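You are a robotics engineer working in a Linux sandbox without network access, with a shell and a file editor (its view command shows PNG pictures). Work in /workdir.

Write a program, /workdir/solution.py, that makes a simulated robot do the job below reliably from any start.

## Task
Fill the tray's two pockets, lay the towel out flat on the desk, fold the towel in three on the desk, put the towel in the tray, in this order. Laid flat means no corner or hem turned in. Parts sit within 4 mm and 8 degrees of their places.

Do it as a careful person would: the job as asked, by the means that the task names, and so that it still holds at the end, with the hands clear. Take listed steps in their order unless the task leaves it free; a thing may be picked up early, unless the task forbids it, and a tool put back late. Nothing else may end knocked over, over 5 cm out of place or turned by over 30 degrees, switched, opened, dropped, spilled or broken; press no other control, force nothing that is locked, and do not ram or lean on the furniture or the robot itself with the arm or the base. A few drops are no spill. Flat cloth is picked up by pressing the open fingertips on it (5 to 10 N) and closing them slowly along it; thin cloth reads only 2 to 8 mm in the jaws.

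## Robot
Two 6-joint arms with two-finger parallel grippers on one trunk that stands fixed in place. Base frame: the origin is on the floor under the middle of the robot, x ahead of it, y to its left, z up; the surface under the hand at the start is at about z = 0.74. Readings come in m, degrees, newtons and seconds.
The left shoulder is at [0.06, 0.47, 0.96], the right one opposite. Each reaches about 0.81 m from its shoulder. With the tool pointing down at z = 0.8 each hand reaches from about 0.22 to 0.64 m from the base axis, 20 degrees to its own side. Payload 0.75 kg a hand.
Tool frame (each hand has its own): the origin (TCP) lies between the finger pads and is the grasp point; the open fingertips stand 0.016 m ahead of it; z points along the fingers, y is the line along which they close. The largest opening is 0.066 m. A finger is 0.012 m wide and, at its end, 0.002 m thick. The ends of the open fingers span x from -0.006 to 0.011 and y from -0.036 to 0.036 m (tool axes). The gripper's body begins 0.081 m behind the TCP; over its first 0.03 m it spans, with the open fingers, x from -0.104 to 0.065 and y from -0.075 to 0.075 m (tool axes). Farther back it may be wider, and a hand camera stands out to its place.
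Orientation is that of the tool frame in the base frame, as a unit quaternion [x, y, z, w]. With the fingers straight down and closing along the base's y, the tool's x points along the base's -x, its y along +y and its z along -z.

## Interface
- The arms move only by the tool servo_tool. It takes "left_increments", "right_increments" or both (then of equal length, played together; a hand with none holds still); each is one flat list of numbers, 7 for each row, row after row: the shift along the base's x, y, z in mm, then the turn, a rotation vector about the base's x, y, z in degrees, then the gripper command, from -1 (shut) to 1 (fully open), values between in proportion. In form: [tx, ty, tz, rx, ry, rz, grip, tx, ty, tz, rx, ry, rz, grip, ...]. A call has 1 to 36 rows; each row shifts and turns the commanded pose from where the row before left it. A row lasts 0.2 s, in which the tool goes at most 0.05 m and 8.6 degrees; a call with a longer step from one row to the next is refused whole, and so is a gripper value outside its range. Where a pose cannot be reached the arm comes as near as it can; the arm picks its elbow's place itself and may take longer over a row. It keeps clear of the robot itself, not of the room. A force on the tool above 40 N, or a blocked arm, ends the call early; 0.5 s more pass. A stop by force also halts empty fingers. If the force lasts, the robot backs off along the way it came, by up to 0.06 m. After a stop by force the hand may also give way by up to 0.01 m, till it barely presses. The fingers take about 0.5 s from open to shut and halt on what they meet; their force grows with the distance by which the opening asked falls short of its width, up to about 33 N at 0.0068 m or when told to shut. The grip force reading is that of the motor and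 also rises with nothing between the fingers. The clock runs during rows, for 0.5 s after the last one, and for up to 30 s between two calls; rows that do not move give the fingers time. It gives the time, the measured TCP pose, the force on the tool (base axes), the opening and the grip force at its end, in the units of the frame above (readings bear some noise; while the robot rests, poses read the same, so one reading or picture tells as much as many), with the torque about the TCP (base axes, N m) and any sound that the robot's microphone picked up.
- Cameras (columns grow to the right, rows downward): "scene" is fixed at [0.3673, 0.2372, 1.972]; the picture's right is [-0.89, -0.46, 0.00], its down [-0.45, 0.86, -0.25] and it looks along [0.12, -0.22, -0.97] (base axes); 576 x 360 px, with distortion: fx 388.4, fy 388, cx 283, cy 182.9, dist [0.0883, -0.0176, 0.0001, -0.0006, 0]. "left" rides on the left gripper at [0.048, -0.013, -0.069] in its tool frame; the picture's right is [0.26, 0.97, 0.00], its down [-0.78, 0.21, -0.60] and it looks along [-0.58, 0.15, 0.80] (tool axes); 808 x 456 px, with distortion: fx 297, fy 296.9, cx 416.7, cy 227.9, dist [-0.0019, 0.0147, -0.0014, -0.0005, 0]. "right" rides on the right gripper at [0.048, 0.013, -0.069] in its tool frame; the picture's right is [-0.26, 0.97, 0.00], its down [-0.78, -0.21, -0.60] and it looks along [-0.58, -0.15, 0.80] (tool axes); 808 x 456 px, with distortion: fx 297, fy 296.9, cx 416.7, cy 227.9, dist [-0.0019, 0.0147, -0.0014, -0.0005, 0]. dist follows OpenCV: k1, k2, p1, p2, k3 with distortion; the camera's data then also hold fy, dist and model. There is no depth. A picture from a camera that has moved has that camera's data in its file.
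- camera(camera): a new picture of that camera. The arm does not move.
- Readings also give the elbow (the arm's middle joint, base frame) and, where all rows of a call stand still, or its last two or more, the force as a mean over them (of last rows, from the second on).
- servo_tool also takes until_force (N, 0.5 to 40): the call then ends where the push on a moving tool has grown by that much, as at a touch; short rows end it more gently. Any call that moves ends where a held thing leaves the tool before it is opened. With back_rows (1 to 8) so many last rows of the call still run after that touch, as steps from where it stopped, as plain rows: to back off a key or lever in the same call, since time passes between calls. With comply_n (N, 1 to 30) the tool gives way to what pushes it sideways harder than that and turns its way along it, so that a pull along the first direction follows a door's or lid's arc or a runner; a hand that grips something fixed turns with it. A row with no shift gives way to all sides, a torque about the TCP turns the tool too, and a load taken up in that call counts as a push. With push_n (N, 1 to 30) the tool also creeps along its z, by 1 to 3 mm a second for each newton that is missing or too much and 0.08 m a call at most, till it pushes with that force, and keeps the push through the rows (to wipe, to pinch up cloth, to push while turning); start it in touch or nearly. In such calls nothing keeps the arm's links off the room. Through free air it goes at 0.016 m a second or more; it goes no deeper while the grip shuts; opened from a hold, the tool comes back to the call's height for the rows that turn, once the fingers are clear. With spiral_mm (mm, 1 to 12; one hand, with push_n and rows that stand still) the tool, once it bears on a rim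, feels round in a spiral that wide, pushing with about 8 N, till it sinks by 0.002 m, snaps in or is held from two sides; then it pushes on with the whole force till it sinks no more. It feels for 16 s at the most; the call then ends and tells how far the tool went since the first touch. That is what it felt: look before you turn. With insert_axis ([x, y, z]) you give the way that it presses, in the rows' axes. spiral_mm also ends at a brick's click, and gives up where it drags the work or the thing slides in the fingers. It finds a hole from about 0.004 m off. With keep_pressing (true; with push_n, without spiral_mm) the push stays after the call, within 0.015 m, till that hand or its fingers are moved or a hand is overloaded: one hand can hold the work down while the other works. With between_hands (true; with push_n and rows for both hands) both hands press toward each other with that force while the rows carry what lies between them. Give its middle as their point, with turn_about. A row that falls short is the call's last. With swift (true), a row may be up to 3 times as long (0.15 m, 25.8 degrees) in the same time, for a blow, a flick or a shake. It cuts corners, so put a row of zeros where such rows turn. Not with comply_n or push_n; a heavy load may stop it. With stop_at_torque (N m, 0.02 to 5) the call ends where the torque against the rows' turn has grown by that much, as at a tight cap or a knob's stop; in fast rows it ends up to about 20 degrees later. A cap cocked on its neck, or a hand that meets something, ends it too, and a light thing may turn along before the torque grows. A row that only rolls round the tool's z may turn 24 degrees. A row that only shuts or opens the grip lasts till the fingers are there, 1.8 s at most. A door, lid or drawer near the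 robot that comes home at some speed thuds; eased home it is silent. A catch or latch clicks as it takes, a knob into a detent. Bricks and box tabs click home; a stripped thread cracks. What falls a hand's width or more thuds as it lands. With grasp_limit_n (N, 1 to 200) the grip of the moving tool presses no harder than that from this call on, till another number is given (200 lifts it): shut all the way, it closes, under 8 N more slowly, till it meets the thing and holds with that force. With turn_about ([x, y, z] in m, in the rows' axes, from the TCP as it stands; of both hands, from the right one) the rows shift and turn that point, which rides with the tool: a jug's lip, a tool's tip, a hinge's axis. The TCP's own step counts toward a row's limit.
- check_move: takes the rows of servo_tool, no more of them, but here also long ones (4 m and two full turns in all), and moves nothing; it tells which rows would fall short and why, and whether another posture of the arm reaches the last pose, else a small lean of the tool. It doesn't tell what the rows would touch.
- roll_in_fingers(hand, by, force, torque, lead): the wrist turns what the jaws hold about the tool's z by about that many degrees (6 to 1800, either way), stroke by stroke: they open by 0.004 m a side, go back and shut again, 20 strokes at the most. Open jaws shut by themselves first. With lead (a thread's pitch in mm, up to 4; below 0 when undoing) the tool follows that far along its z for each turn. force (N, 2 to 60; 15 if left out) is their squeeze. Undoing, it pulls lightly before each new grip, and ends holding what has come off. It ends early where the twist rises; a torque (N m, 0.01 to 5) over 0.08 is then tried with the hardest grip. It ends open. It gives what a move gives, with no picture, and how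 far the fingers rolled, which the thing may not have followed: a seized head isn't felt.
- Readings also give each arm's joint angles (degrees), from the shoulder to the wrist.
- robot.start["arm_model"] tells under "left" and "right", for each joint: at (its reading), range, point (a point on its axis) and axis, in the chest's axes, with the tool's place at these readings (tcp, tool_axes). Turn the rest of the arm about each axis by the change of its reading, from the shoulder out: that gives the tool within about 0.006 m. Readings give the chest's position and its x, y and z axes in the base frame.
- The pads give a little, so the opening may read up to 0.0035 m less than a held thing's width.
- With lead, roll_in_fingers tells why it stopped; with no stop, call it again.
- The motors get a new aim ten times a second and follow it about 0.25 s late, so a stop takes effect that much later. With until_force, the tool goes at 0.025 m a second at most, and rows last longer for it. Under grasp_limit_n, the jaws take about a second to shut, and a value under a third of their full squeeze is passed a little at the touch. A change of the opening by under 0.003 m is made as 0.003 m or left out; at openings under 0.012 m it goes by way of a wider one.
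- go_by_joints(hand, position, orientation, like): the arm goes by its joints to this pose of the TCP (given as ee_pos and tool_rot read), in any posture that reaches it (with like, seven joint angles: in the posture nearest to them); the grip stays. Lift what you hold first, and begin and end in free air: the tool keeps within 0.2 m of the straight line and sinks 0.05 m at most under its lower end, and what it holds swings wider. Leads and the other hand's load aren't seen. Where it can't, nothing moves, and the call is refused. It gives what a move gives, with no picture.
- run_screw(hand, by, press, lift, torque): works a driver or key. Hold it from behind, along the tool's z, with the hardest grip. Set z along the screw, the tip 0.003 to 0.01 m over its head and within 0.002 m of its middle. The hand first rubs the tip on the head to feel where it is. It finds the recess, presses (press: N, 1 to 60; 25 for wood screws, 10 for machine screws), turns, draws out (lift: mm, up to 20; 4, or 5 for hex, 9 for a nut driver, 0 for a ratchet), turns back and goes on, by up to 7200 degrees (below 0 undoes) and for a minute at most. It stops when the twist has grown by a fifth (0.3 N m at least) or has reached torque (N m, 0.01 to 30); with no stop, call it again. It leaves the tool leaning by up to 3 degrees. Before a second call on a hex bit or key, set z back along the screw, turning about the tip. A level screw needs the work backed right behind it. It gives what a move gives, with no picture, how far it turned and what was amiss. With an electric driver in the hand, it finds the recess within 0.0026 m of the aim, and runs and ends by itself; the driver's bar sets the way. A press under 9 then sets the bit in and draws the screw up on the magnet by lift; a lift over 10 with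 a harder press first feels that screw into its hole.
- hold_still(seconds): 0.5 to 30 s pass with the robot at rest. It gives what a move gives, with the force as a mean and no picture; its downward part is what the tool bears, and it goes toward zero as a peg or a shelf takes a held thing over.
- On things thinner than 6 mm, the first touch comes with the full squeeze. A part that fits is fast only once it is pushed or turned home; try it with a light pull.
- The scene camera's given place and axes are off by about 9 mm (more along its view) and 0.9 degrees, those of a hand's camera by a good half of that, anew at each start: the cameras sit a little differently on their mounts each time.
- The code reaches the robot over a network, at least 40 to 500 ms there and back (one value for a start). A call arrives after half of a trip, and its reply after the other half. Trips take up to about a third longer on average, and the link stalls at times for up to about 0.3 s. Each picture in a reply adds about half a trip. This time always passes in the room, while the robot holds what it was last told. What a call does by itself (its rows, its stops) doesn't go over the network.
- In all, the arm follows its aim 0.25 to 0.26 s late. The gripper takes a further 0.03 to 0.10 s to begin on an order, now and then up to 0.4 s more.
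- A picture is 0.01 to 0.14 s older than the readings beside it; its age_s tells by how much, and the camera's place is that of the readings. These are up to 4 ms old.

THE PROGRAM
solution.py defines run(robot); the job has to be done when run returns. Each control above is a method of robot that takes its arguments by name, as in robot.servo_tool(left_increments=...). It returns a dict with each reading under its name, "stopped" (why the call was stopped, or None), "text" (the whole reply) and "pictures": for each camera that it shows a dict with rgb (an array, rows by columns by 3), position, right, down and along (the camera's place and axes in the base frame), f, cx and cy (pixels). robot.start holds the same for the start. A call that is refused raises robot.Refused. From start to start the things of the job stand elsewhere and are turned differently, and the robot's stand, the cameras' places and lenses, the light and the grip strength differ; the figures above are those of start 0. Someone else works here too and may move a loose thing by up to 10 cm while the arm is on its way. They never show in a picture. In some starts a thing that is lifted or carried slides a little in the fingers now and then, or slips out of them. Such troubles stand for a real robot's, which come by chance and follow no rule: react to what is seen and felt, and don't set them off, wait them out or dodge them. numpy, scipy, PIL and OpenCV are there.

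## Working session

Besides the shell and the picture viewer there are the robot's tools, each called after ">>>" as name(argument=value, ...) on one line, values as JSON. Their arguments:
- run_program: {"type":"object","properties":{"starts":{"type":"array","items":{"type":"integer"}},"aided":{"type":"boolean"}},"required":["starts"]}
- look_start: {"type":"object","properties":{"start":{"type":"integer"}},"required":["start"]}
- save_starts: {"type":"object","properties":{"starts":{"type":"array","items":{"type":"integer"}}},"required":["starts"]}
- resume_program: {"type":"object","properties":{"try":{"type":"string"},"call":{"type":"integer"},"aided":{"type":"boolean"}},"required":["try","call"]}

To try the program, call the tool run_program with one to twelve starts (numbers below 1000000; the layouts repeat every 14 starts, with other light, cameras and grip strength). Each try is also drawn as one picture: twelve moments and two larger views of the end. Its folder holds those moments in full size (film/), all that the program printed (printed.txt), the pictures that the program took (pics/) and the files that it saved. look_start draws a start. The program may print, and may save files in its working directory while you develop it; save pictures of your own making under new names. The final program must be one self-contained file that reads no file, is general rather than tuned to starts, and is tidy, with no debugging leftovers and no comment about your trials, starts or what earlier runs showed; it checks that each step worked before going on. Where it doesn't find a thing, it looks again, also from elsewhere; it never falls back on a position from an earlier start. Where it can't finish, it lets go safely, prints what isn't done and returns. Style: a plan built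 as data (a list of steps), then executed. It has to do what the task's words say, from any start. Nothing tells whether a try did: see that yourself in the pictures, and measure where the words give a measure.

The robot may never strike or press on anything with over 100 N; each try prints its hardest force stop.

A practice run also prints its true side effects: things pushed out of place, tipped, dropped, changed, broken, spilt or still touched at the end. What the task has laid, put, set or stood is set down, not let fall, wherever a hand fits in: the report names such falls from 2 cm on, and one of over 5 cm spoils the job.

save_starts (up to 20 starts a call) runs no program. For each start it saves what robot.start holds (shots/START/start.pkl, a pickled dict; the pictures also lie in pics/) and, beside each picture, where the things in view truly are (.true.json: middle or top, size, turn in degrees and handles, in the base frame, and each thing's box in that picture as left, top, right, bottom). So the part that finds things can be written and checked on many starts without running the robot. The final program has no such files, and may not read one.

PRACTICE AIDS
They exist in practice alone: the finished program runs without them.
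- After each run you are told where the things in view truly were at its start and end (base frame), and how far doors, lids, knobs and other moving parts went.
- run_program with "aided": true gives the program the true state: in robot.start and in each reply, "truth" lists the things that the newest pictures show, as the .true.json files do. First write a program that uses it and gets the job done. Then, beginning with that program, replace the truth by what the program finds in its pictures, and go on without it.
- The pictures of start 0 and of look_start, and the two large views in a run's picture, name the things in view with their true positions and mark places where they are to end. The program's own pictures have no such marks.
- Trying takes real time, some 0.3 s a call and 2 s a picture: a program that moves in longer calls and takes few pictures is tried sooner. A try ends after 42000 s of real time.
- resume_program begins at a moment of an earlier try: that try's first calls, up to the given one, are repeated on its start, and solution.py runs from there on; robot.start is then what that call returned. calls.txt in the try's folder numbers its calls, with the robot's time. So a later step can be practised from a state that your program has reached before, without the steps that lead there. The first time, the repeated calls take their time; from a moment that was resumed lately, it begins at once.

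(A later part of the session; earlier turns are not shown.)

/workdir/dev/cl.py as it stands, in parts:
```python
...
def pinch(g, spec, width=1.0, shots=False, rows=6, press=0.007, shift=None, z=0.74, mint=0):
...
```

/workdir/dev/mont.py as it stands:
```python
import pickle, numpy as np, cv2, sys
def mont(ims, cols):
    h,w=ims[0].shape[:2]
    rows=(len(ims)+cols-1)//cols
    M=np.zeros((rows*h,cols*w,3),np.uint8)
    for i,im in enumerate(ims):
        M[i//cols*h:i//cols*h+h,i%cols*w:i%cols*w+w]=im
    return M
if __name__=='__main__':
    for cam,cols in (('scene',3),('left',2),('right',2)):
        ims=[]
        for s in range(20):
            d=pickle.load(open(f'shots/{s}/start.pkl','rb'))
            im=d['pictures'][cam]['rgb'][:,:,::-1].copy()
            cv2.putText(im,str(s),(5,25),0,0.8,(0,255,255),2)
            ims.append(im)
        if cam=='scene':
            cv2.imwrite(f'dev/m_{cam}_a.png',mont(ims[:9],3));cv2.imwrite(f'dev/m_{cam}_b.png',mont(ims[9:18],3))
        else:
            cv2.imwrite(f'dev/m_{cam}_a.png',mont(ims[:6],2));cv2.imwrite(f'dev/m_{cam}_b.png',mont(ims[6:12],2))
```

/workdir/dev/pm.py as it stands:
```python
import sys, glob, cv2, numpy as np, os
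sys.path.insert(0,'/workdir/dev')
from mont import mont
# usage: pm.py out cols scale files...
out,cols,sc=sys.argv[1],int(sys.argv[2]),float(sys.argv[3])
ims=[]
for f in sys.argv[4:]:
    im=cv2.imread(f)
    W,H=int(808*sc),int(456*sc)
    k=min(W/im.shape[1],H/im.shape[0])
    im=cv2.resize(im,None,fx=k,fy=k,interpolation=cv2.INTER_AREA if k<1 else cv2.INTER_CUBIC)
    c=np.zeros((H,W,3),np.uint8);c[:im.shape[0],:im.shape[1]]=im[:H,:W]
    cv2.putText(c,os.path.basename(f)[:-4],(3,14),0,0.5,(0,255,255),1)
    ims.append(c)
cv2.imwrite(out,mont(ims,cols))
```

```bash
cd /workdir && ls runs/008_start7/pics/*.png | xargs -n1 basename | tr '\n' ' '; P=runs/008_start7/pics; python dev/pm.py dev/v.png 3 0.7 $(ls $P/*_left.png $P/*_right.png | sort | sed -n '3,20p'); grep -E "pressed|shut|held" runs/008_start7/log.txt | cut -c1-170
```

```text
000_left.png 000_right.png 000_scene.png 011_right.png 012_scene.png 019_scene.png 024_right.png 025_scene.png 032_scene.png 037_left.png 038_right.png 039_scene.png 042_left.png 043_right.png 046_left.png 047_right.png 049_scene.png 051_left.png 055_left.png 056_right.png 057_scene.png 060_left.png 061_right.png 064_left.png 065_right.png 067_scene.png 069_left.png 073_left.png 074_right.png 075_scene.png 078_left.png 079_right.png 082_left.png 083_right.png 085_left.png 089_left.png 090_right.png 091_scene.png 094_right.png 097_right.png 099_left.png 100_scene.png 103_left.png 107_right.png 108_scene.png   pressed t 5.3 left [0.5637, 0.1962, 0.7585] cmd [0.563  0.1931 0.751 ] F [-3.7, 2.3, 12.3] w 0.066 0.1 q [28.3, 60.1, 0.0, 49.4, 0.8, 70.4, -27.2]
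  shut t 9.0 left [0.5526, 0.1959, 0.7731] cmd [0.563  0.1931 0.7965] F [0.0, -1.2, -3.5] w 0.008 16.6 q [28.8, 58.8, 0.0, 49.1, 0.7, 74.8, -27.4]
  pressed t 21.9 right [0.3315, 0.016, 0.7602] cmd [0.3299 0.0177 0.751 ] F [-0.5, -0.5, 5.2] w 0.066 0.1 q [60.4, 55.4, 0.0, 58.5, 1.3, 65.7, 8.3]
  shut t 30.8 right [0.3278, 0.0086, 0.7844] cmd [0.3299 0.0177 0.7982] F [1.7, 2.5, -4.2] w 0.0041 24.0 q [60.4, 53.0, 0.0, 58.3, 1.2, 70.5, 8.3]
   held left 0.023 0.0067
   held right 0.021 0.0041
  pressed t 45.4 right [0.4258, 0.1308, 0.7619] cmd [0.4208 0.1315 0.7489] F [-5.5, -11.2, 10.0] w 0.0659 0.4 q [59.2, 65.3, 0.0, 47.9, -4.7, 26.2, 7.5]
  shut t 50.1 right [0.4226, 0.1238, 0.7815] cmd [0.4208 0.1315 0.7999] F [7.6, 11.9, -3.7] w 0.0043 24.5 q [59.2, 62.1, 0.0, 49.4, -4.0, 30.4, 7.5]
   held left 0.017 0.0078
   held right 0.02 0.0043
  pressed t 73.4 left [0.3423, 0.1146, 0.7617] cmd [0.3378 0.1143 0.7512] F [-2.4, 3.5, 14.9] w 0.0481 0.2 q [47.7, 33.6, 0.0, 103.8, 15.9, 33.6, -52.3]
  pressed t 73.4 right [0.3473, -0.1369, 0.7613] cmd [ 0.3486 -0.1375  0.7512] F [-1.4, -1.0, 6.3] w 0.0484 0.0 q [44.6, 33.0, 0.0, 105.1, 17.7, 36.1, -61.7]
  shut t 76.8 left [0.355, 0.1192, 0.7867] cmd [0.3626 0.1154 0.7997] F [-0.1, -1.6, -3.4] w 0.0041 18.2 q [46.0, 32.0, 0.0, 100.0, 13.9, 41.6, -51.9]
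  shut t 76.8 right [0.3652, -0.1387, 0.7933] cmd [ 0.3734 -0.1364  0.7993] F [-0.1, 0.8, -4.7] w 0.004 21.2 q [42.7, 30.9, 0.0, 100.3, 15.2, 44.5, -60.7]
   held left 0.021 0.0038
   held right 0.025 0.004
  pressed t 95.0 left [0.2672, 0.1258, 0.762] cmd [0.2652 0.1299 0.7512] F [-0.4, 0.9, 7.9] w 0.0487 0.0 q [55.6, 26.8, 0.0, 117.9, 16.2, 24.9, -48.2]
  pressed t 95.0 right [0.2675, -0.1135, 0.7613] cmd [ 0.2652 -0.1159  0.7512] F [1.0, 0.3, 3.7] w 0.049 0.0 q [56.6, 28.1, 0.0, 115.3, 15.0, 26.2, -45.4]
  shut t 98.8 left [0.2826, 0.1295, 0.7956] cmd [0.29   0.1299 0.8   ] F [-0.5, -0.4, -4.3] w 0.0042 23.9 q [53.1, 23.1, 0.0, 114.5, 13.5, 34.2, -48.3]
  shut t 98.8 right [0.2824, -0.116, 0.7955] cmd [ 0.29   -0.1159  0.7993] F [-0.7, 0.7, -4.0] w 0.0042 24.1 q [54.3, 24.5, 0.0, 112.0, 12.9, 34.9, -46.0]
   held left 0.026 0.0041
   held right 0.024 0.0041
  pressed t 113.7 left [0.5351, 0.1319, 0.761] cmd [0.5366 0.137  0.7512] F [-9.3, 4.9, 8.7] w 0.0485 0.3 q [31.6, 56.3, 0.0, 57.6, 13.0, 59.5, -64.9]
  pressed t 113.7 right [0.5321, -0.105, 0.76] cmd [ 0.5339 -0.1098  0.7512] F [0.2, 0.3, 7.5] w 0.0492 0.2 q [34.2, 59.6, 0.0, 51.1, 11.9, 62.2, -59.7]
  shut t 117.6 left [0.5044, 0.1373, 0.7834] cmd [0.5118 0.1373 0.799 ] F [-0.2, -0.5, -4.2] w 0.0041 24.3 q [32.9, 49.5, 0.0, 66.2, 12.6, 60.0, -63.6]
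  shut t 117.6 right [0.5025, -0.1109, 0.7841] cmd [ 0.5092 -0.1095  0.798 ] F [3.6, 2.4, -4.0] w 0.0028 23.7 q [35.4, 52.0, 0.0, 61.2, 11.8, 61.6, -58.8]
  pressed t 129.7 right [0.3429, -0.1116, 0.7646] cmd [ 0.3413 -0.114   0.751 ] F [-1.9, -2.8, 11.8] w 0.065 0.0 q [52.4, 37.6, 0.0, 93.5, -2.2, 48.9, 54.2]
  shut t 134.1 right [0.3354, -0.1162, 0.7944] cmd [ 0.3413 -0.114   0.8026] F [1.0, 1.1, -4.5] w 0.0076 21.9 q [52.8, 33.9, 0.0, 93.3, -1.9, 55.0, 54.2]
```

View /workdir/dev/v.png

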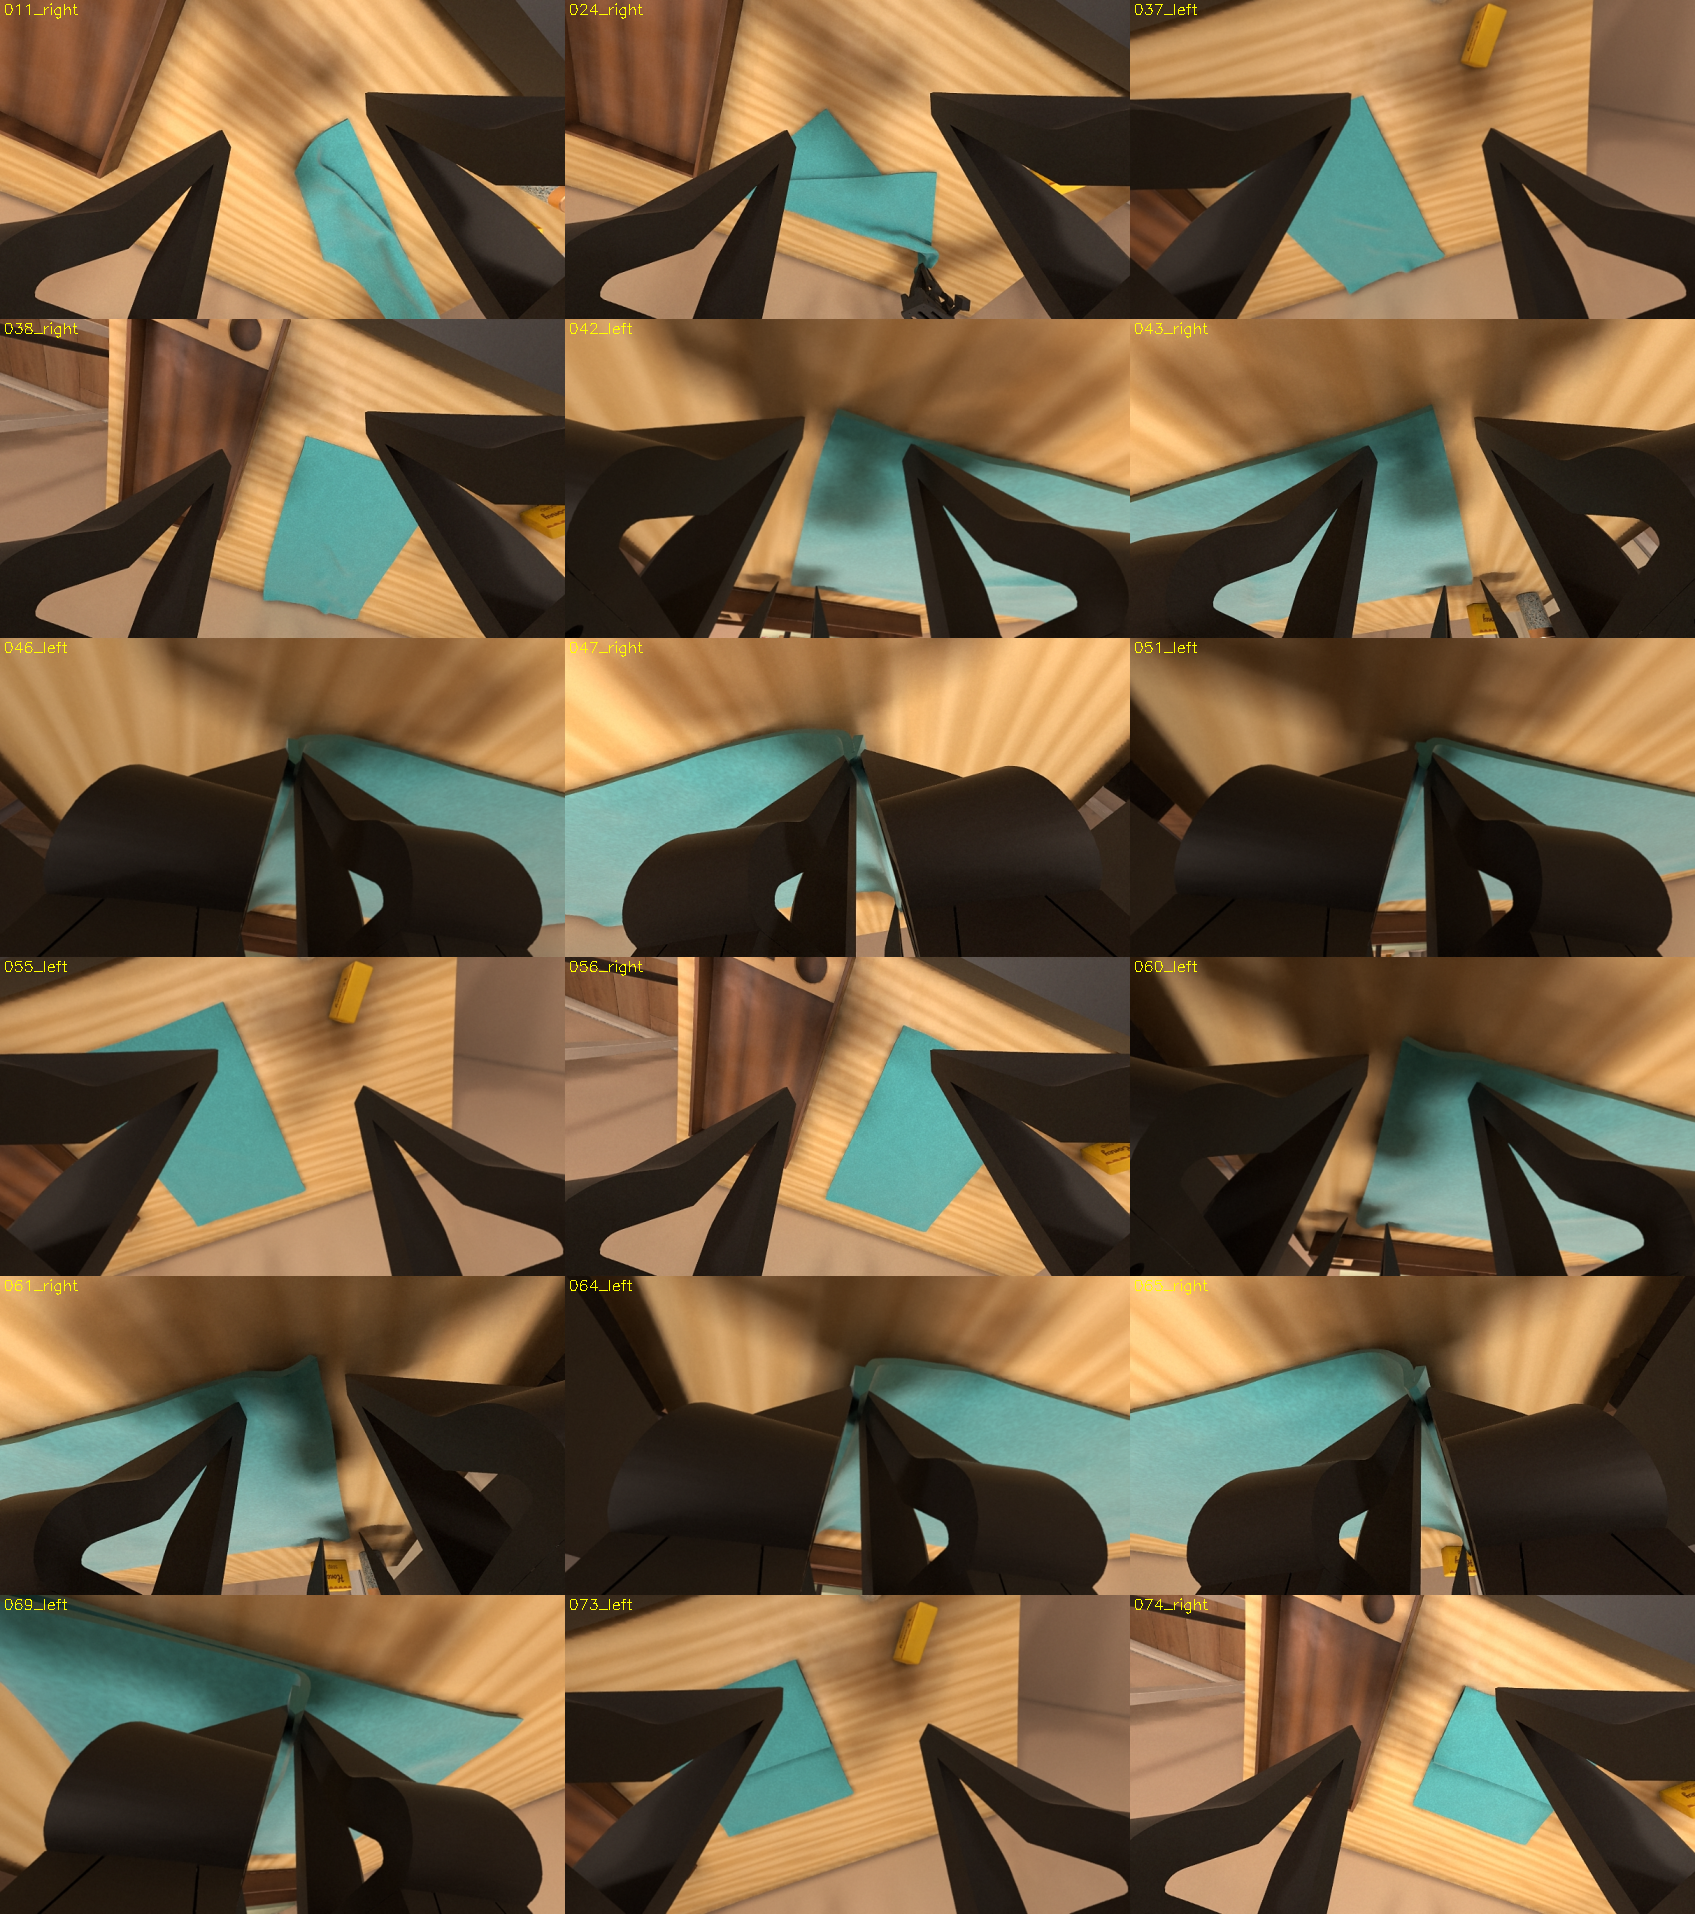

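```bash
cd /workdir && F=""; for s in 7 9 6; do for n in 090_right 094_right 099_left 103_left 107_right; do F="$F runs/008_start$s/pics/$n.png"; done; done; python - $F <<'EOF'
import sys,cv2,numpy as np
ims=[cv2.resize(cv2.imread(f)[:,130:700],None,fx=.56,fy=.56,interpolation=cv2.INTER_AREA) for f in sys.argv[1:]]
cv2.imwrite('/workdir/dev/v.png',np.vstack([np.hstack(ims[i:i+5]) for i in range(0,15,5)]))
EOF
for s in 1 3 4 2 8; do echo == $s; grep -E "pressed|shut|held" runs/008_start$s/log.txt | tail -7 | cut -c1-170; done
```

```text
== 1
   held left 0.023 0.0041
   held right 0.014 0.0065
  pressed t 39.7 right [0.4552, 0.1165, 0.7604] cmd [0.4575 0.1142 0.7489] F [-8.3, -10.1, 9.9] w 0.0659 0.1 q [55.6, 66.9, 0.0, 44.5, 2.9, 28.6, -3.1]
  shut t 43.9 right [0.4563, 0.1073, 0.7754] cmd [0.4575 0.1142 0.7984] F [9.4, 12.1, -5.3] w 0.0034 5.7 q [55.1, 64.3, 0.0, 45.7, 2.9, 32.2, -3.1]
  stopped: stopped in row 11 (right hand): the held thing left the tool; the commanded pose is now the measured one
   held left 0.023 0.0041
   held right 0.189 0.0
== 3
  shut t 36.1 right [0.4101, 0.0852, 0.7788] cmd [0.4147 0.094  0.8022] F [1.8, 0.9, -4.6] w 0.0027 13.0 q [53.6, 60.8, 0.0, 48.4, 18.8, 47.8, -35.4]
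   held left 0.039 0.0043
   held right 0.017 0.0027
  pressed t 51.4 right [0.4688, 0.1224, 0.7724] cmd [0.4688 0.1224 0.7724] F [-8.5, -9.8, 12.6] w 0.0656 0.0 q [54.9, 68.9, 0.0, 38.6, 3.3, 31.1, -3.7]
  shut t 59.7 right [0.4677, 0.1114, 0.7705] cmd [0.4677 0.1114 0.7705] F [10.1, 12.5, -4.8] w 0.0032 8.3 q [54.5, 68.0, 0.0, 39.4, 2.9, 34.6, -3.2]
   held left 0.038 0.0046
   held right 0.151 0.0032
== 4
  shut t 26.9 right [0.411, 0.042, 0.7774] cmd [0.4197 0.0479 0.7958] F [5.5, 8.2, -3.9] w 0.0039 32.9 q [52.5, 61.7, 0.0, 43.6, 10.5, 64.0, -34.3]
   held left 0.028 0.005
   held right 0.015 0.0031
  pressed t 41.1 right [0.4084, 0.1016, 0.7545] cmd [0.4104 0.1085 0.7491] F [-10.9, -16.9, 14.4] w 0.0661 0.8 q [65.0, 64.1, 0.0, 50.5, -35.7, 39.7, 59.7]
  shut t 49.2 right [0.4115, 0.0981, 0.7735] cmd [0.4104 0.1085 0.7925] F [6.0, 11.2, -4.7] w 0.0006 0.0 q [64.5, 61.8, 0.0, 50.9, -33.0, 41.6, 57.0]
   held left 0.034 0.005
   held right 0.199 0.0006
== 2
   held right 0.02 0.0042
  pressed t 66.9 left [0.3291, 0.1508, 0.759] cmd [0.328  0.1498 0.7512] F [-2.1, 2.8, 9.6] w 0.0328 0.1 q [45.3, 30.2, 0.0, 111.4, 18.5, 31.7, -61.6]
  pressed t 66.9 right [0.3184, -0.1021, 0.7622] cmd [ 0.32   -0.101   0.7512] F [0.4, -0.2, 4.5] w 0.033 0.1 q [51.1, 33.3, 0.0, 104.1, 15.2, 34.5, -48.7]
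  shut t 70.7 left [0.3358, 0.1551, 0.7891] cmd [0.3445 0.1492 0.797 ] F [-1.0, 0.4, -4.7] w 0.0036 21.5 q [44.0, 27.0, 0.0, 108.9, 15.8, 39.6, -59.9]
  shut t 70.7 right [0.3294, -0.1082, 0.7914] cmd [ 0.3364 -0.1015  0.8002] F [1.2, 0.9, -3.5] w 0.0 17.4 q [49.4, 30.4, 0.0, 101.6, 13.3, 41.8, -48.4]
   held left 0.025 0.0034
   held right 0.271 0.0
== 8
   held right 0.024 0.0053
  pressed t 109.4 left [0.2681, 0.1301, 0.7591] cmd [0.2675 0.1319 0.7512] F [0.3, 0.5, 6.8] w 0.0485 0.1 q [54.9, 27.0, 0.0, 118.1, 17.3, 25.2, -53.0]
  pressed t 109.4 right [0.2551, -0.1147, 0.7632] cmd [ 0.254  -0.1169  0.7512] F [1.2, -0.4, 2.7] w 0.0498 0.0 q [58.5, 26.9, 0.0, 117.2, 13.3, 25.0, -39.8]
  shut t 119.8 left [0.264, 0.1351, 0.792] cmd [0.2675 0.1319 0.7971] F [1.4, -0.4, -4.2] w 0.0025 21.1 q [54.7, 21.7, 0.0, 118.0, 14.5, 32.0, -50.0]
  shut t 119.8 right [0.2503, -0.121, 0.8009] cmd [ 0.254  -0.1169  0.8012] F [0.4, -0.5, -4.3] w 0.0 15.2 q [58.6, 20.7, 0.0, 117.2, 10.4, 32.6, -36.5]
   held left 0.009 0.0025
   held right 0.216 0.0[ WARN:0@0.118] global loadsave.cpp:275 findDecoder imread_('runs/008_start9/pics/090_right.png'): can't open/read file: check file path/integrity
Traceback (most recent call last):
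  File "<stdin>", line 2, in <module>
TypeError: 'NoneType' object is not subscriptable
```

View /workdir/dev/v.png

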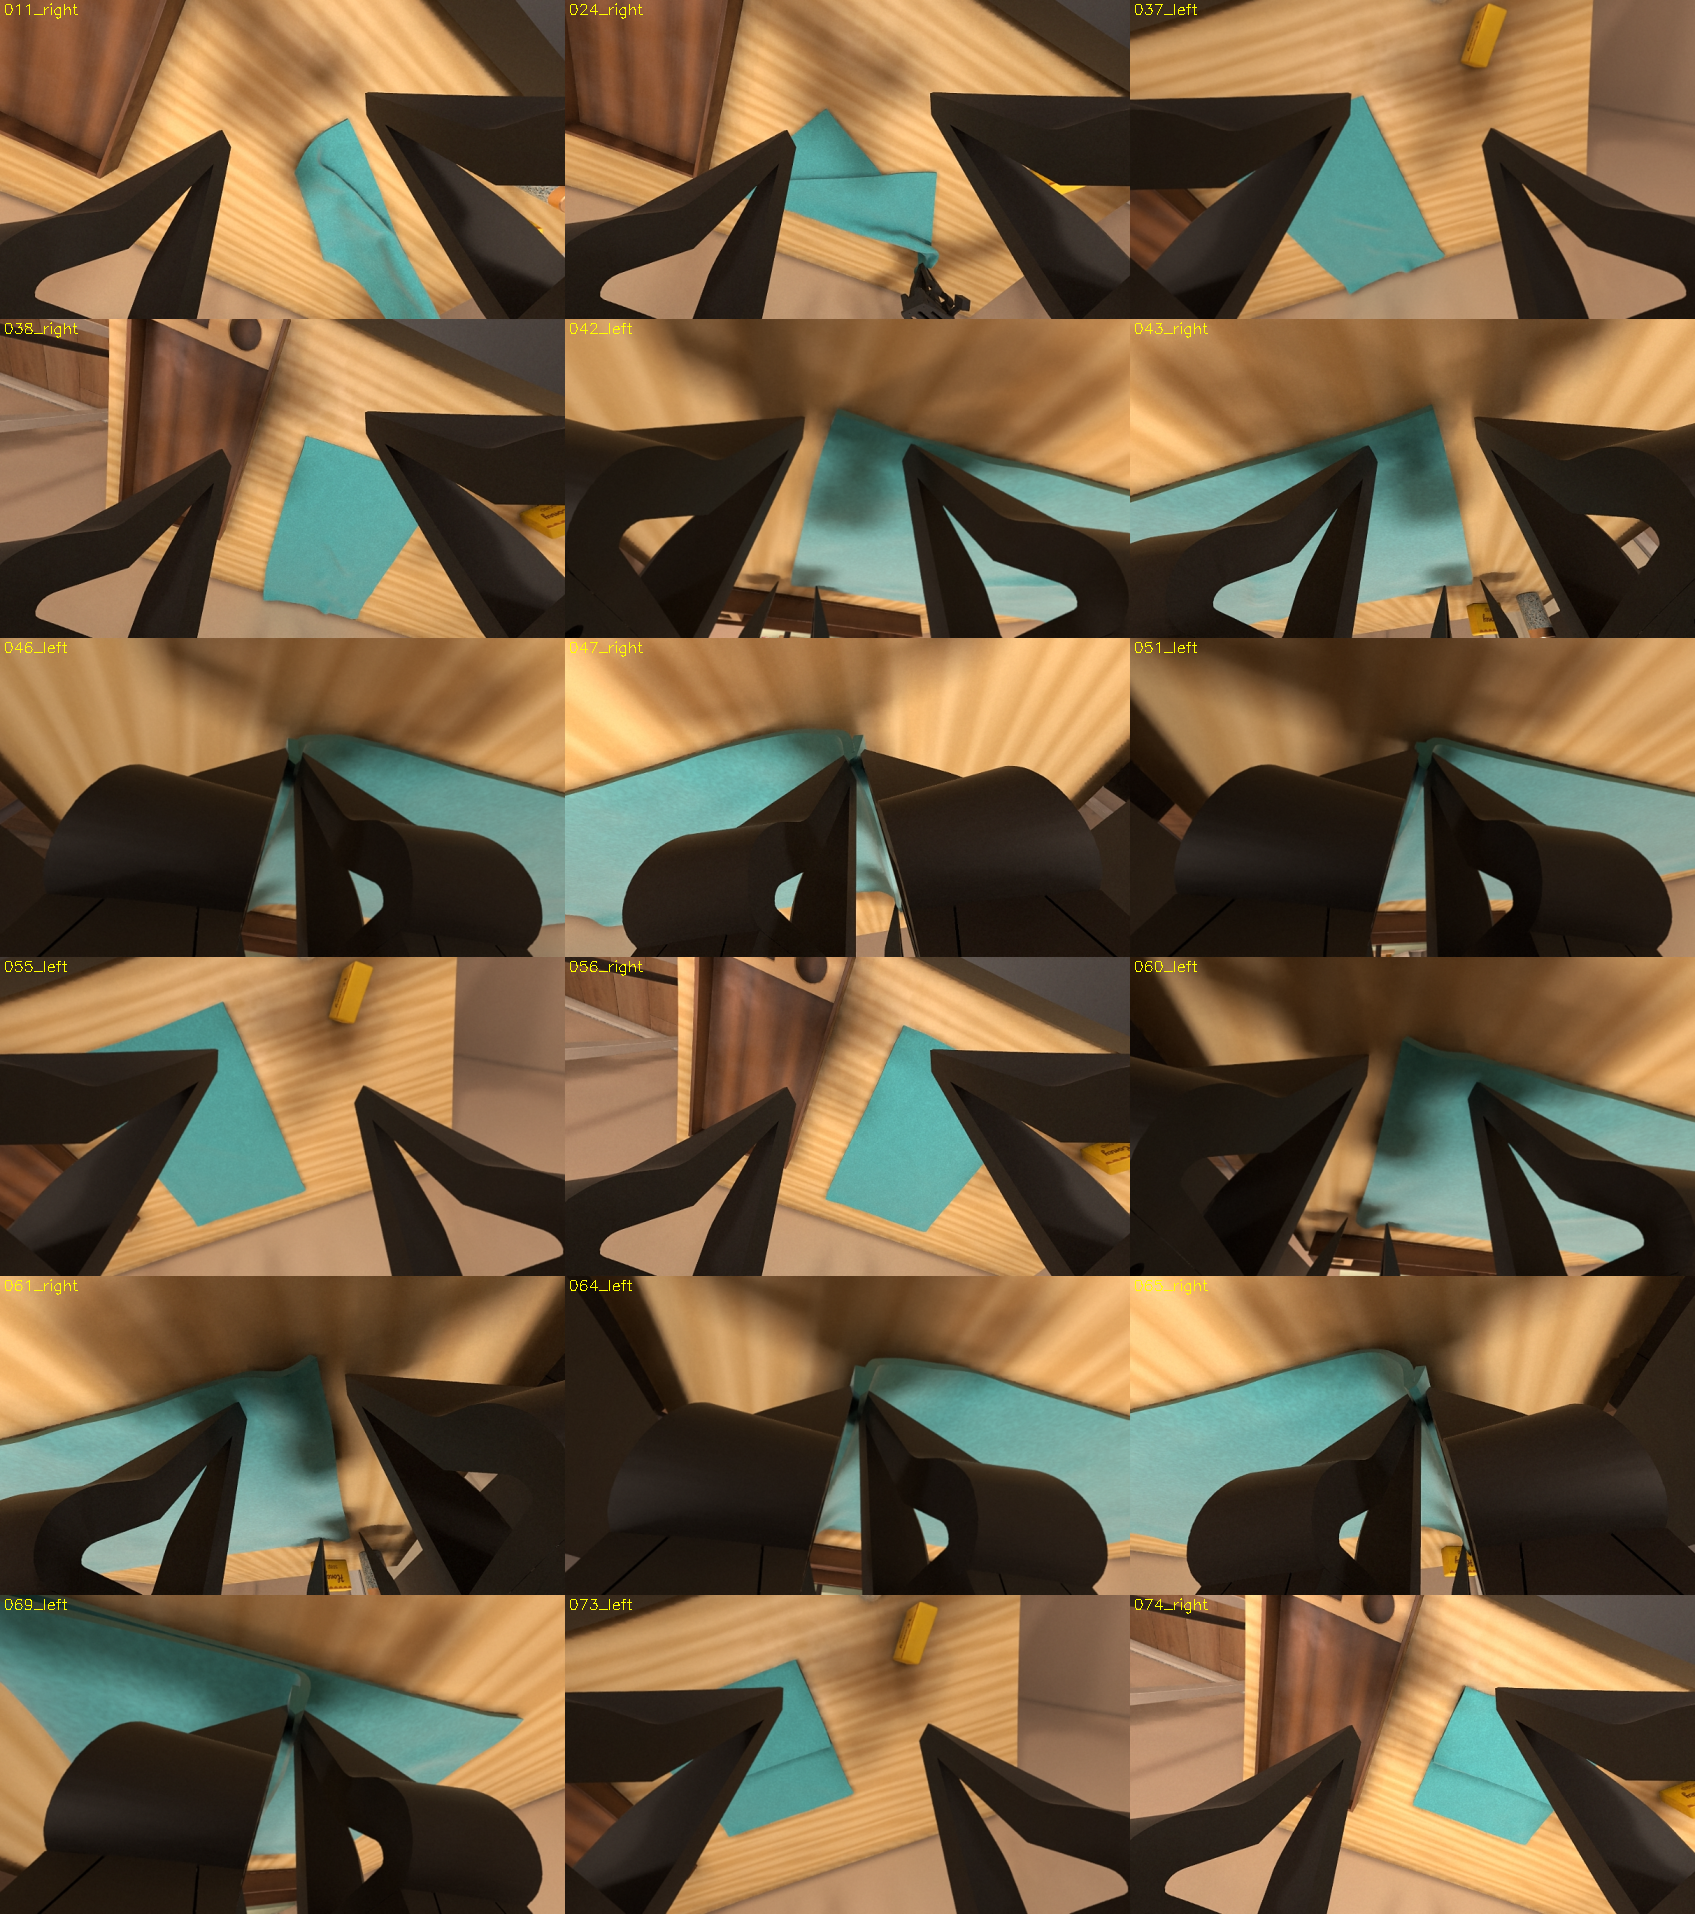

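```bash
cd /workdir && cat > dev/gm.py <<'EOF'
# usage: gm.py cols scale x0 x1 files...  -> dev/v.png (cropped columns x0:x1)
import sys,cv2,numpy as np,os
cols,sc,x0,x1=int(sys.argv[1]),float(sys.argv[2]),int(sys.argv[3]),int(sys.argv[4])
if os.path.exists('/workdir/dev/v.png'): os.remove('/workdir/dev/v.png')
ims=[]
for f in sys.argv[5:]:
    im=cv2.imread(f)
    if im.shape[1]!=808: 
        k=min((x1-x0)/im.shape[1],456/im.shape[0]); t=cv2.resize(im,None,fx=k,fy=k); im=np.zeros((456,x1-x0,3),np.uint8); im[:t.shape[0],:t.shape[1]]=t[:456,:x1-x0]
    else: im=im[:,x0:x1]
    im=cv2.resize(im,None,fx=sc,fy=sc,interpolation=cv2.INTER_AREA)
    p=f.split('/'); cv2.putText(im,(p[1].split('start')[-1]+':' if 'start' in f else '')+p[-1][:-4],(3,12),0,0.42,(0,255,255),1); ims.append(im)
while len(ims)%cols: ims.append(ims[0]*0)
cv2.imwrite('/workdir/dev/v.png',np.vstack([np.hstack(ims[i:i+cols]) for i in range(0,len(ims),cols)]))
EOF
F=""; for s in 7 9 6; do F="$F $(ls runs/008_start$s/pics/*_left.png runs/008_start$s/pics/*_right.png | sort | tail -6 | sed 3d)"; done; python dev/gm.py 5 0.52 130 700 $F
```

```text
(no output)
```

View /workdir/dev/v.png

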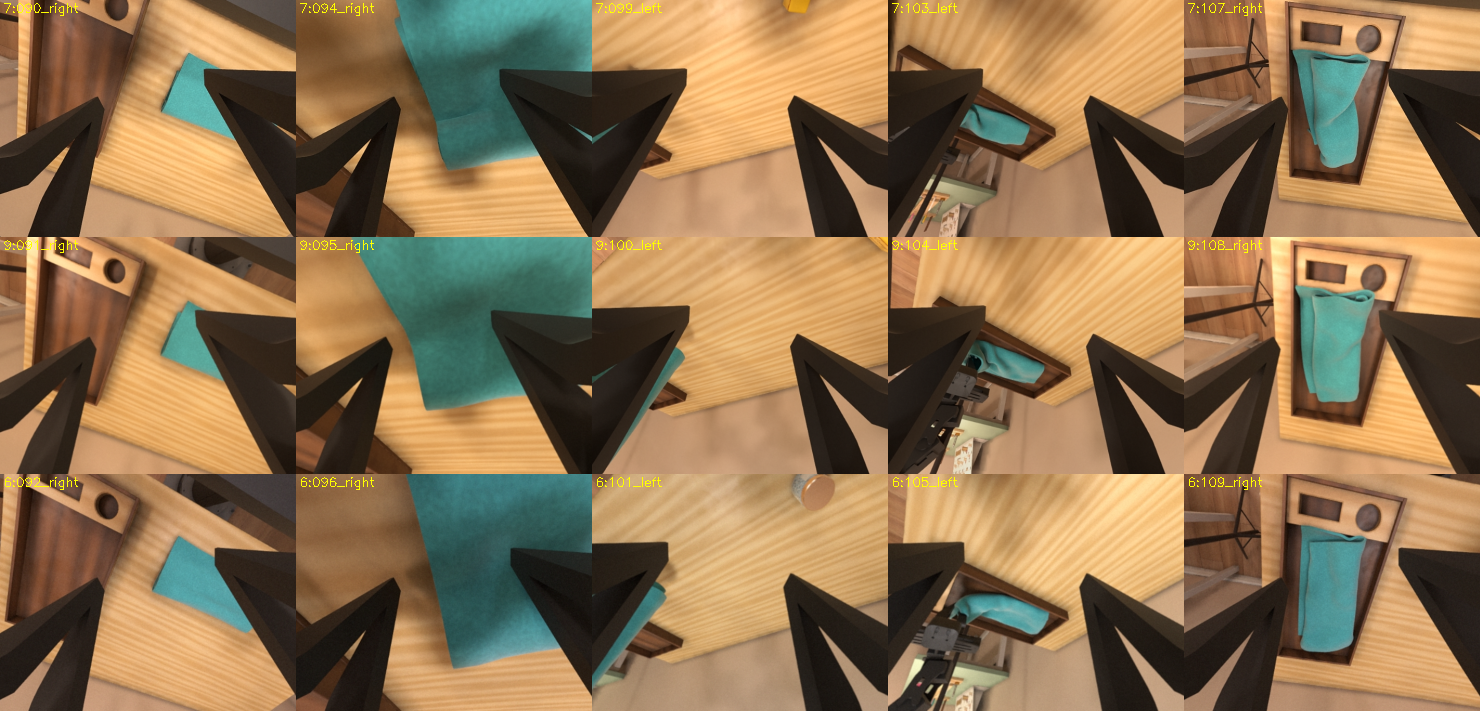

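```bash
cd /workdir
cat dev/fit.py dev/fit3.py dev/fit4.py dev/e2.py
```

```text
import sys; sys.path.insert(0,'/workdir/dev')
from lib0 import *
from ov import mk
from mont import mont
from scipy.optimize import least_squares
from scipy.ndimage import map_coordinates, gaussian_filter
G0=dict(zb=0.767,xb=0.317,rx=0.284,ry=-0.288,rr=0.022,sx=0.284,sy=-0.372,sa=0.0152,sb=0.036,zp=0.765,dx0=.199,dx1=.799,dy0=-.49,dy1=.51)
def seg(a,b,out,n):
    a,b=np.array(a,float),np.array(b,float); t=np.linspace(0.04,0.96,n)[:,None]
    return a+(b-a)*t, np.tile(unit(b-a),(n,1)), np.tile(np.array(out,float),(n,1))
def model(G,cp):
    # returns points, tangents, direction toward the light side, tag
    S=[];x0,x1,y0,y1=.245,.645,-.435,-.235
    def add(s,tag): S.append(s+(np.full(len(s[0]),tag),))
    add(seg((x0,y0,.74 if cp[0]<x0 else .774),(x0,y1,.74 if cp[0]<x0 else .774),(-1,0,0),25),0)
    add(seg((x1,y0,.74 if cp[0]>x1 else .774),(x1,y1,.74 if cp[0]>x1 else .774),(1,0,0),25),0)
    add(seg((x0,y0,.74 if cp[1]<y0 else .774),(x1,y0,.74 if cp[1]<y0 else .774),(0,-1,0),40),0)
    add(seg((x0,y1,.74 if cp[1]>y1 else .774),(x1,y1,.74 if cp[1]>y1 else .774),(0,1,0),40),0)
    a0,a1,b0,b1=G['dx0'],G['dx1'],G['dy0'],G['dy1']
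    add(seg((a0,b0,.74),(a0,b1,.74),(1,0,0),60),1);add(seg((a1,b0,.74),(a1,b1,.74),(-1,0,0),60),1)
    add(seg((a0,b0,.74),(a1,b0,.74),(0,1,0),40),1);add(seg((a0,.51,.74),(a1,.51,.74),(0,-1,0),40),1)
    if cp[0]<G['xb']+.02 and cp[1]<-.1: add(seg((G['xb'],y0+.02,G['zb']),(G['xb'],y1-.02,G['zb']),(-1,0,0),25),2)
    if cp[1]<-.2 and cp[0]<.4:
        a=np.linspace(0,2*np.pi,30,endpoint=False);u=np.c_[np.cos(a),np.sin(a),0*a]
        add((np.array([G['rx'],G['ry'],G['zp']])+G['rr']*u,np.c_[-np.sin(a),np.cos(a),0*a],u),3)
        a0,a1,b0,b1,z=G['sx']-G['sa'],G['sx']+G['sa'],G['sy']-G['sb'],G['sy']+G['sb'],G['zp']
        add(seg((a0,b0,z),(a0,b1,z),(-1,0,0),12),4);add(seg((a1,b0,z),(a1,b1,z),(1,0,0),12),4)
        add(seg((a0,b0,z),(a1,b0,z),(0,-1,0),8),4);add(seg((a0,b1,z),(a1,b1,z),(0,1,0),8),4)
    return [np.concatenate([s[i] for s in S]) for i in range(4)]
def moved(c,x):
    d=mk(c.__dict__); d.R=c.R@Rot.from_rotvec(x[:3]).as_matrix(); d.p=c.p+c.R@x[3:6]; return d
def finger_mask(rgbs):
    m=np.max([cv2.GaussianBlur(r,(0,0),2).max(2) for r in rgbs],0)
    m=np.sort([cv2.GaussianBlur(r,(0,0),2).max(2) for r in rgbs],0)[-2]<105
    m[:130]=0
    return cv2.dilate(cv2.morphologyEx(m.astype(np.uint8),cv2.MORPH_OPEN,np.ones((3,3))),np.ones((13,13)))>0
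def feat(rgb):
    f=rgb.astype(np.float32); return gaussian_filter(f[...,0]+f[...,1]-1.5*f[...,2],0.8)
def match(c,F,fm,M,rng):
    P,T,O,tag=M; n=(P-c.p)@c.R
    ok=(n[:,2]>.03)&(np.abs(n[:,0])<1.5*n[:,2])&(np.abs(n[:,1])<.85*n[:,2])
    # desk edges hidden by the tray
    d=c.p-P; q=P+d*(0.034/d[:,2:3]); 
    hid=np.zeros(len(P),bool)
    for f in (.3,.6,1.1):
        q=P+d*(f*0.034/d[:,2:3]); hid|=(tag==1)&(q[:,0]>.24)&(q[:,0]<.65)&(q[:,1]>-.44)&(q[:,1]<-.23)
    ok&=~hid
    idx=np.nonzero(ok)[0]; uv=c.proj(P[idx]); t=c.proj(P[idx]+1e-4*T[idx])-uv; t/=np.linalg.norm(t,axis=1)[:,None]
    nr=np.c_[-t[:,1],t[:,0]]; nr*=np.sign(((c.proj(P[idx]+1e-4*O[idx])-uv)*nr).sum(1))[:,None]
    s=np.arange(-rng,rng+.01,.5); X=uv[:,None]+s[None,:,None]*nr[:,None]
    g=0
    for k in (-2,0,2):
        Y=X+k*t[:,None]; v=map_coordinates(F,[Y[...,1],Y[...,0]],order=1,mode='nearest'); g=g+np.gradient(v,axis=1)
    bad=map_coordinates(fm.astype(np.uint8),[X[...,1],X[...,0]],order=0,cval=1)>0
    g[bad]=0; j=g.argmax(1); gm=g.max(1); k=(gm>8)&(j>0)&(j<len(s)-1)&(~bad[:,len(s)//2])
    j=np.clip(j,1,len(s)-2); r=np.arange(len(j)); a,b,cc=g[r,j-1],g[r,j],g[r,j+1]
    off=s[j]+.5*np.clip(.5*(a-cc)/(a-2*b+cc-1e-9),-.5,.5)
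    return idx[k],(uv+off[:,None]*nr)[k],nr[k]
def fit(c0,fm,G,x=None):
    F=feat(c0.rgb); best=None
    inits=[np.zeros(6)] if x is None else [x]
    if x is None: inits+=[np.array([a,b,0,0,0,0]) for a in (-.05,0,.05) for b in (-.05,0,.05) if a or b]
    for x0 in inits:
        xx=x0.copy()
        for rng in ((25,16,10,6,4,3) if x is None else (4,3)):
            c=moved(c0,xx); M=model(G,c.p); idx,uv,nr=match(c,F,fm,M,rng)
            def res(x): return np.r_[((moved(c0,x).proj(M[0][idx])-uv)*nr).sum(1),x[:3]/.1,x[3:]/.02]
            o=least_squares(res,xx,loss='cauchy',f_scale=max(.5,rng/6),max_nfev=25,x_scale='jac'); xx=o.x
        sc=(np.abs(res(xx)[:-6])<1).sum()
        if best is None or sc>best[0]: best=(sc,xx,idx,uv,nr,np.sqrt(np.diag(np.linalg.inv(o.jac.T@o.jac)))*.5,c.p)
    return best
if __name__=='__main__':
    out={}
    for s in (1,2,3,4):
        log=pickle.load(open(f'runs/004_start{s}/log.pkl','rb'))
        fm={h:finger_mask([l['cam']['rgb'] for l in log if l['h']==h]) for h in HANDS}
        for i,l in enumerate(log):
            out[s,i]=fit(mk(l['cam']),fm[l['h']],G0)
    pickle.dump(out,open('dev/fit1.pkl','wb'))
    keys=[(s,i) for s in (1,2,3,4) for i in (0,1,2,3,4,6)]
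    cams={s:pickle.load(open(f'runs/004_start{s}/log.pkl','rb')) for s in (1,2,3,4)}
    fms={s:finger_mask([l['cam']['rgb'] for l in cams[s] if l['h']=='right']) for s in cams}
    G=dict(G0);names=list(G)
    for it in range(4):
        def res(v):
            Gv=dict(zip(names,v[:len(names)]));r=[]
            for k,key in enumerate(keys):
                sc,xx,idx,uv,nr,_,cp=out[key]; c0=mk(cams[key[0]][key[1]]['cam'])
                r.append(((moved(c0,v[len(names)+6*k:][:6]).proj(model(dict(Gv,xb=Gv['xb']),cp)[0][idx])-uv)*nr).sum(1))
            return np.concatenate(r)
        o=least_squares(res,np.r_[[G[n] for n in names],np.concatenate([out[k][1] for k in keys])],loss='cauchy',f_scale=1,max_nfev=15,x_scale='jac')
        G=dict(zip(names,o.x))
        if it==3: print({k:round(float(v),4) for k,v in G.items()},np.median(np.abs(o.fun)),len(o.fun))
        for k,key in enumerate(keys): out[key]=fit(mk(cams[key[0]][key[1]]['cam']),fms[key[0]],G,o.x[len(names)+6*k:][:6])
    pickle.dump((out,G),open('dev/fit2.pkl','wb'))
    for (s,i),b in out.items():
        l=cams[s][i];c0=mk(l['cam']);c=moved(c0,b[1]);Rt=Rot.from_quat(l['r'][l['h']+'_tool_rot']).as_matrix()
        print(s,i,l['h'][0],b[0],len(b[2]),'rot(tool)',np.round(deg(Rt.T@Rot.from_matrix(c.R@c0.R.T).as_rotvec()),1),'dp(tool)',np.round(1000*Rt.T@(c.p-c0.p),1),'sd %.2f %.1f'%(deg(b[5][:3].max()),1000*b[5][3:].max()),np.round(l['r'][l['h']+'_joint angles'])[[0,1,3,4,5,6]])
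import sys; sys.path.insert(0,'/workdir/dev')
from fit import *
out,G=pickle.load(open('dev/fit2.pkl','rb'))
def frames(h,q):
    s=SIGN[h];q=rad(np.asarray(q,float)); 
    R1=Rz(s*q[0]);R2=R1@Ry(q[1]);e=SH[h]+R2@[.0596,0,.3];R3=R2@Ry(q[2]);w=e+R3@[0,0,.3];R4=R3@Rz(s*q[3]);R5=R4@Ry(q[4]);R6=R5@Rz(s*q[5])
    ax=[R1[:,2],R1[:,1],R1[:,1],R3[:,2],R4[:,1],R5[:,2]];pt=[SH[h],SH[h],e,w,w,w]
    ms=[(1.0,(SH[h]+e)/2,1),(.9,(e+w)/2,2),(.9,w+R6[:,2]*.08,5)]
    tau=[sum(np.cross(c-pt[j],[0,0,-9.8*m])@ax[j] for m,c,k in ms if k>=j) for j in range(6)]
    return ax,pt,np.array(tau)
def corrected(l,v,mode):
    h=l['h'];q=np.array(l['r'][h+'_joint angles'])[[0,1,3,4,5,6]];ax,pt,tau=frames(h,q);c=mk(l['cam'])
    Rt=Rot.from_quat(l['r'][h+'_tool_rot']).as_matrix()
    dq=v[:6].copy()
    if 'g' in mode: dq[[1,2,4]]+=v[12:15]*tau[[1,2,4]]/np.array([5,3,.5])
    if 'b' in mode: dq+=v[15:21]*l['dir']
    p=c.p+Rt@v[9:12];R=Rot.from_rotvec(Rt@v[6:9]).as_matrix()@c.R
    for j in range(5,-1,-1):
        D=Rot.from_rotvec(ax[j]*dq[j]).as_matrix();p=pt[j]+D@(p-pt[j]);R=D@R
    if 'B' in mode:
        D=Rot.from_rotvec(v[21:24]).as_matrix();p=SH[h]+D@(p-SH[h])+v[24:27];R=D@R
    c.p,c.R=p,R;return c
sig=np.r_[[rad(2)]*6,[rad(.6)]*3,[.005]*3,[rad(1)]*3,[rad(1)]*6,[rad(.5)]*3,[.003]*3]
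if __name__=='__main__':
  for s in (1,2,3,4):
    log=pickle.load(open(f'runs/004_start{s}/log.pkl','rb'))
    st=pickle.load(open(f'shots/{s}/start.pkl','rb'));prev=np.array(st['right_joint angles'])
    for l in log[:9]:
        q=np.array(l['r']['right_joint angles']);l['dir']=np.sign(q-prev)[[0,1,3,4,5,6]];prev=q
    I=[0,1,2,3,4,5,6,7,8]
    M={i:model(G,out[s,i][6])[0][out[s,i][2]] for i in I}
    for mode in ('','g','gb','gB'):
        def rr(v): return [((corrected(log[i],v*sig,mode).proj(M[i])-out[s,i][3])*out[s,i][4]).sum(1) for i in I]
        o=least_squares(lambda v:np.r_[np.concatenate(rr(v)),v],np.zeros(27),loss='soft_l1',max_nfev=25)
        v=o.x*sig
        print(s,mode.ljust(3),np.round([np.median(np.abs(r)) for r in rr(o.x)],1),'dq',np.round(deg(v[:6]),1),'mount',np.round(deg(v[6:9]),1),np.round(v[9:12]*1e3,1),'g',np.round(deg(v[12:15]),1),np.round(deg(v[15:21]),1) if 'b' in mode else '',(np.round(deg(v[21:24]),1),np.round(v[24:]*1e3)) if 'B' in mode else '')
import sys; sys.path.insert(0,'/workdir/dev')
from fit3 import *
def corr(l,v,mode):
    h=l['h'];q=np.array(l['r'][h+'_joint angles'])[[0,1,3,4,5,6]];ax,pt,tau=frames(h,q);c=mk(l['cam'])
    Rt=Rot.from_quat(l['r'][h+'_tool_rot']).as_matrix();tcp=np.array(l['r'][h+'_ee_pos'])
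    dq=v[:6].copy()
    if 'g' in mode: dq[[1,2,4]]+=v[12:15]*tau[[1,2,4]]/np.array([5,3,.5])
    p=c.p+Rt@v[9:12];R=Rot.from_rotvec(Rt@v[6:9]).as_matrix()@c.R;t=tcp.copy()
    for j in range(5,-1,-1):
        o=pt[j]
        if 'T' in mode and j>=3: o=tcp
        if 'n' in mode and j<3: continue
        D=Rot.from_rotvec(ax[j]*dq[j]).as_matrix();p=o+D@(p-o);t=o+D@(t-o);R=D@R
    if 'B' in mode: p=p+v[24:27];t=t+v[24:27]
    c.p,c.R=p,R;c.t=t-tcp;return c
sig[24:]=.008
for s in (1,2,3,4):
    log=pickle.load(open(f'runs/004_start{s}/log.pkl','rb'))
    I=[0,1,2,3,4,5,6,7,8]
    M={i:model(G,out[s,i][6])[0][out[s,i][2]] for i in I}
    for mode in ('B','nB','T','TB','TnB'):
        def rr(v): return [((corr(log[i],v*sig,mode).proj(M[i])-out[s,i][3])*out[s,i][4]).sum(1) for i in I]
        o=least_squares(lambda v:np.r_[np.concatenate(rr(v))*2,v],np.zeros(27),loss='soft_l1',max_nfev=25)
        v=o.x*sig
        print(s,mode.ljust(3),'%5.0f'%o.cost,np.round([np.median(np.abs(r)) for r in rr(o.x)],1),'dq',np.round(deg(v[:6]),1),'mnt',np.round(deg(v[6:9]),1),np.round(v[9:12]*1e3,1),'B',np.round(v[24:]*1e3),'tcp',*[np.round(1e3*corr(log[i],v,mode).t).astype(int) for i in (1,6,8)])
def run(robot):
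    g = Rig(robot); log = []
    T = np.array(thing(robot.start['truth'], 'gift tray')['centre']) if thing(robot.start['truth'], 'gift tray') else np.array([0.445,-0.335,0.757])
    def shot(h):
        c = g.look(h); log.append(dict(h=h, r={k: v for k, v in g.r.items() if k not in ('pictures',)}, cam=c.__dict__, truth=g.truth, cmd=g.cmd[h]))
    g.go(left=([0.35, 0.4, 1.0], down(0)), right=(None, None, 1))
    x, y = T[0], T[1]
    for p, yaw, tilt in [([x-0.15, y, 1.05], 0, -10), ([x-0.15, y+0.04, 0.88], 0, 0), ([x-0.15, y-0.04, 0.85], 90, 0), ([x-0.15, y+0.04, 0.85], -90, 0),
                         ([x, y, 1.0], 90, 0), ([x+0.1, y, 0.95], 160, 0), ([x+0.1, y, 1.0], 0, 20), ([x-0.05, y+0.2, 0.95], -70, 0), ([x+0.02, y+0.3, 0.9], -80, -15)]:
        g.go(right=(p, down(yaw, tilt)), step=0.05); shot('right')
    g.go(right=([0.25, -0.55, 1.1], down(0)), step=0.05)
    for p, yaw, tilt in [([x-0.1, 0.1, 1.0], -70, 10), ([x-0.1, -0.08, 1.0], -80, 25), ([x+0.05, 0.0, 0.9], -70, 30), ([x+0.1, 0.1, 1.1], -90, 30)]:
        g.go(left=(p, down(yaw, tilt)), step=0.05); shot('left')
    g.look('scene')
    pickle.dump(log, open('log.pkl', 'wb'))
```

```bash
cd /workdir && python - <<'EOF'
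import cv2,numpy as np
ims=[cv2.resize(cv2.imread(f'shots/{n}/pics/000_scene.png'),None,fx=.68,fy=.68,interpolation=cv2.INTER_AREA) for n in range(20)]
for n,im in enumerate(ims): cv2.putText(im,str(n),(3,14),0,.5,(0,255,255),1)
cv2.imwrite('dev/v.png',np.vstack([np.hstack(ims[i:i+4]) for i in range(0,20,4)]))
EOF
```

```text
(no output)
```

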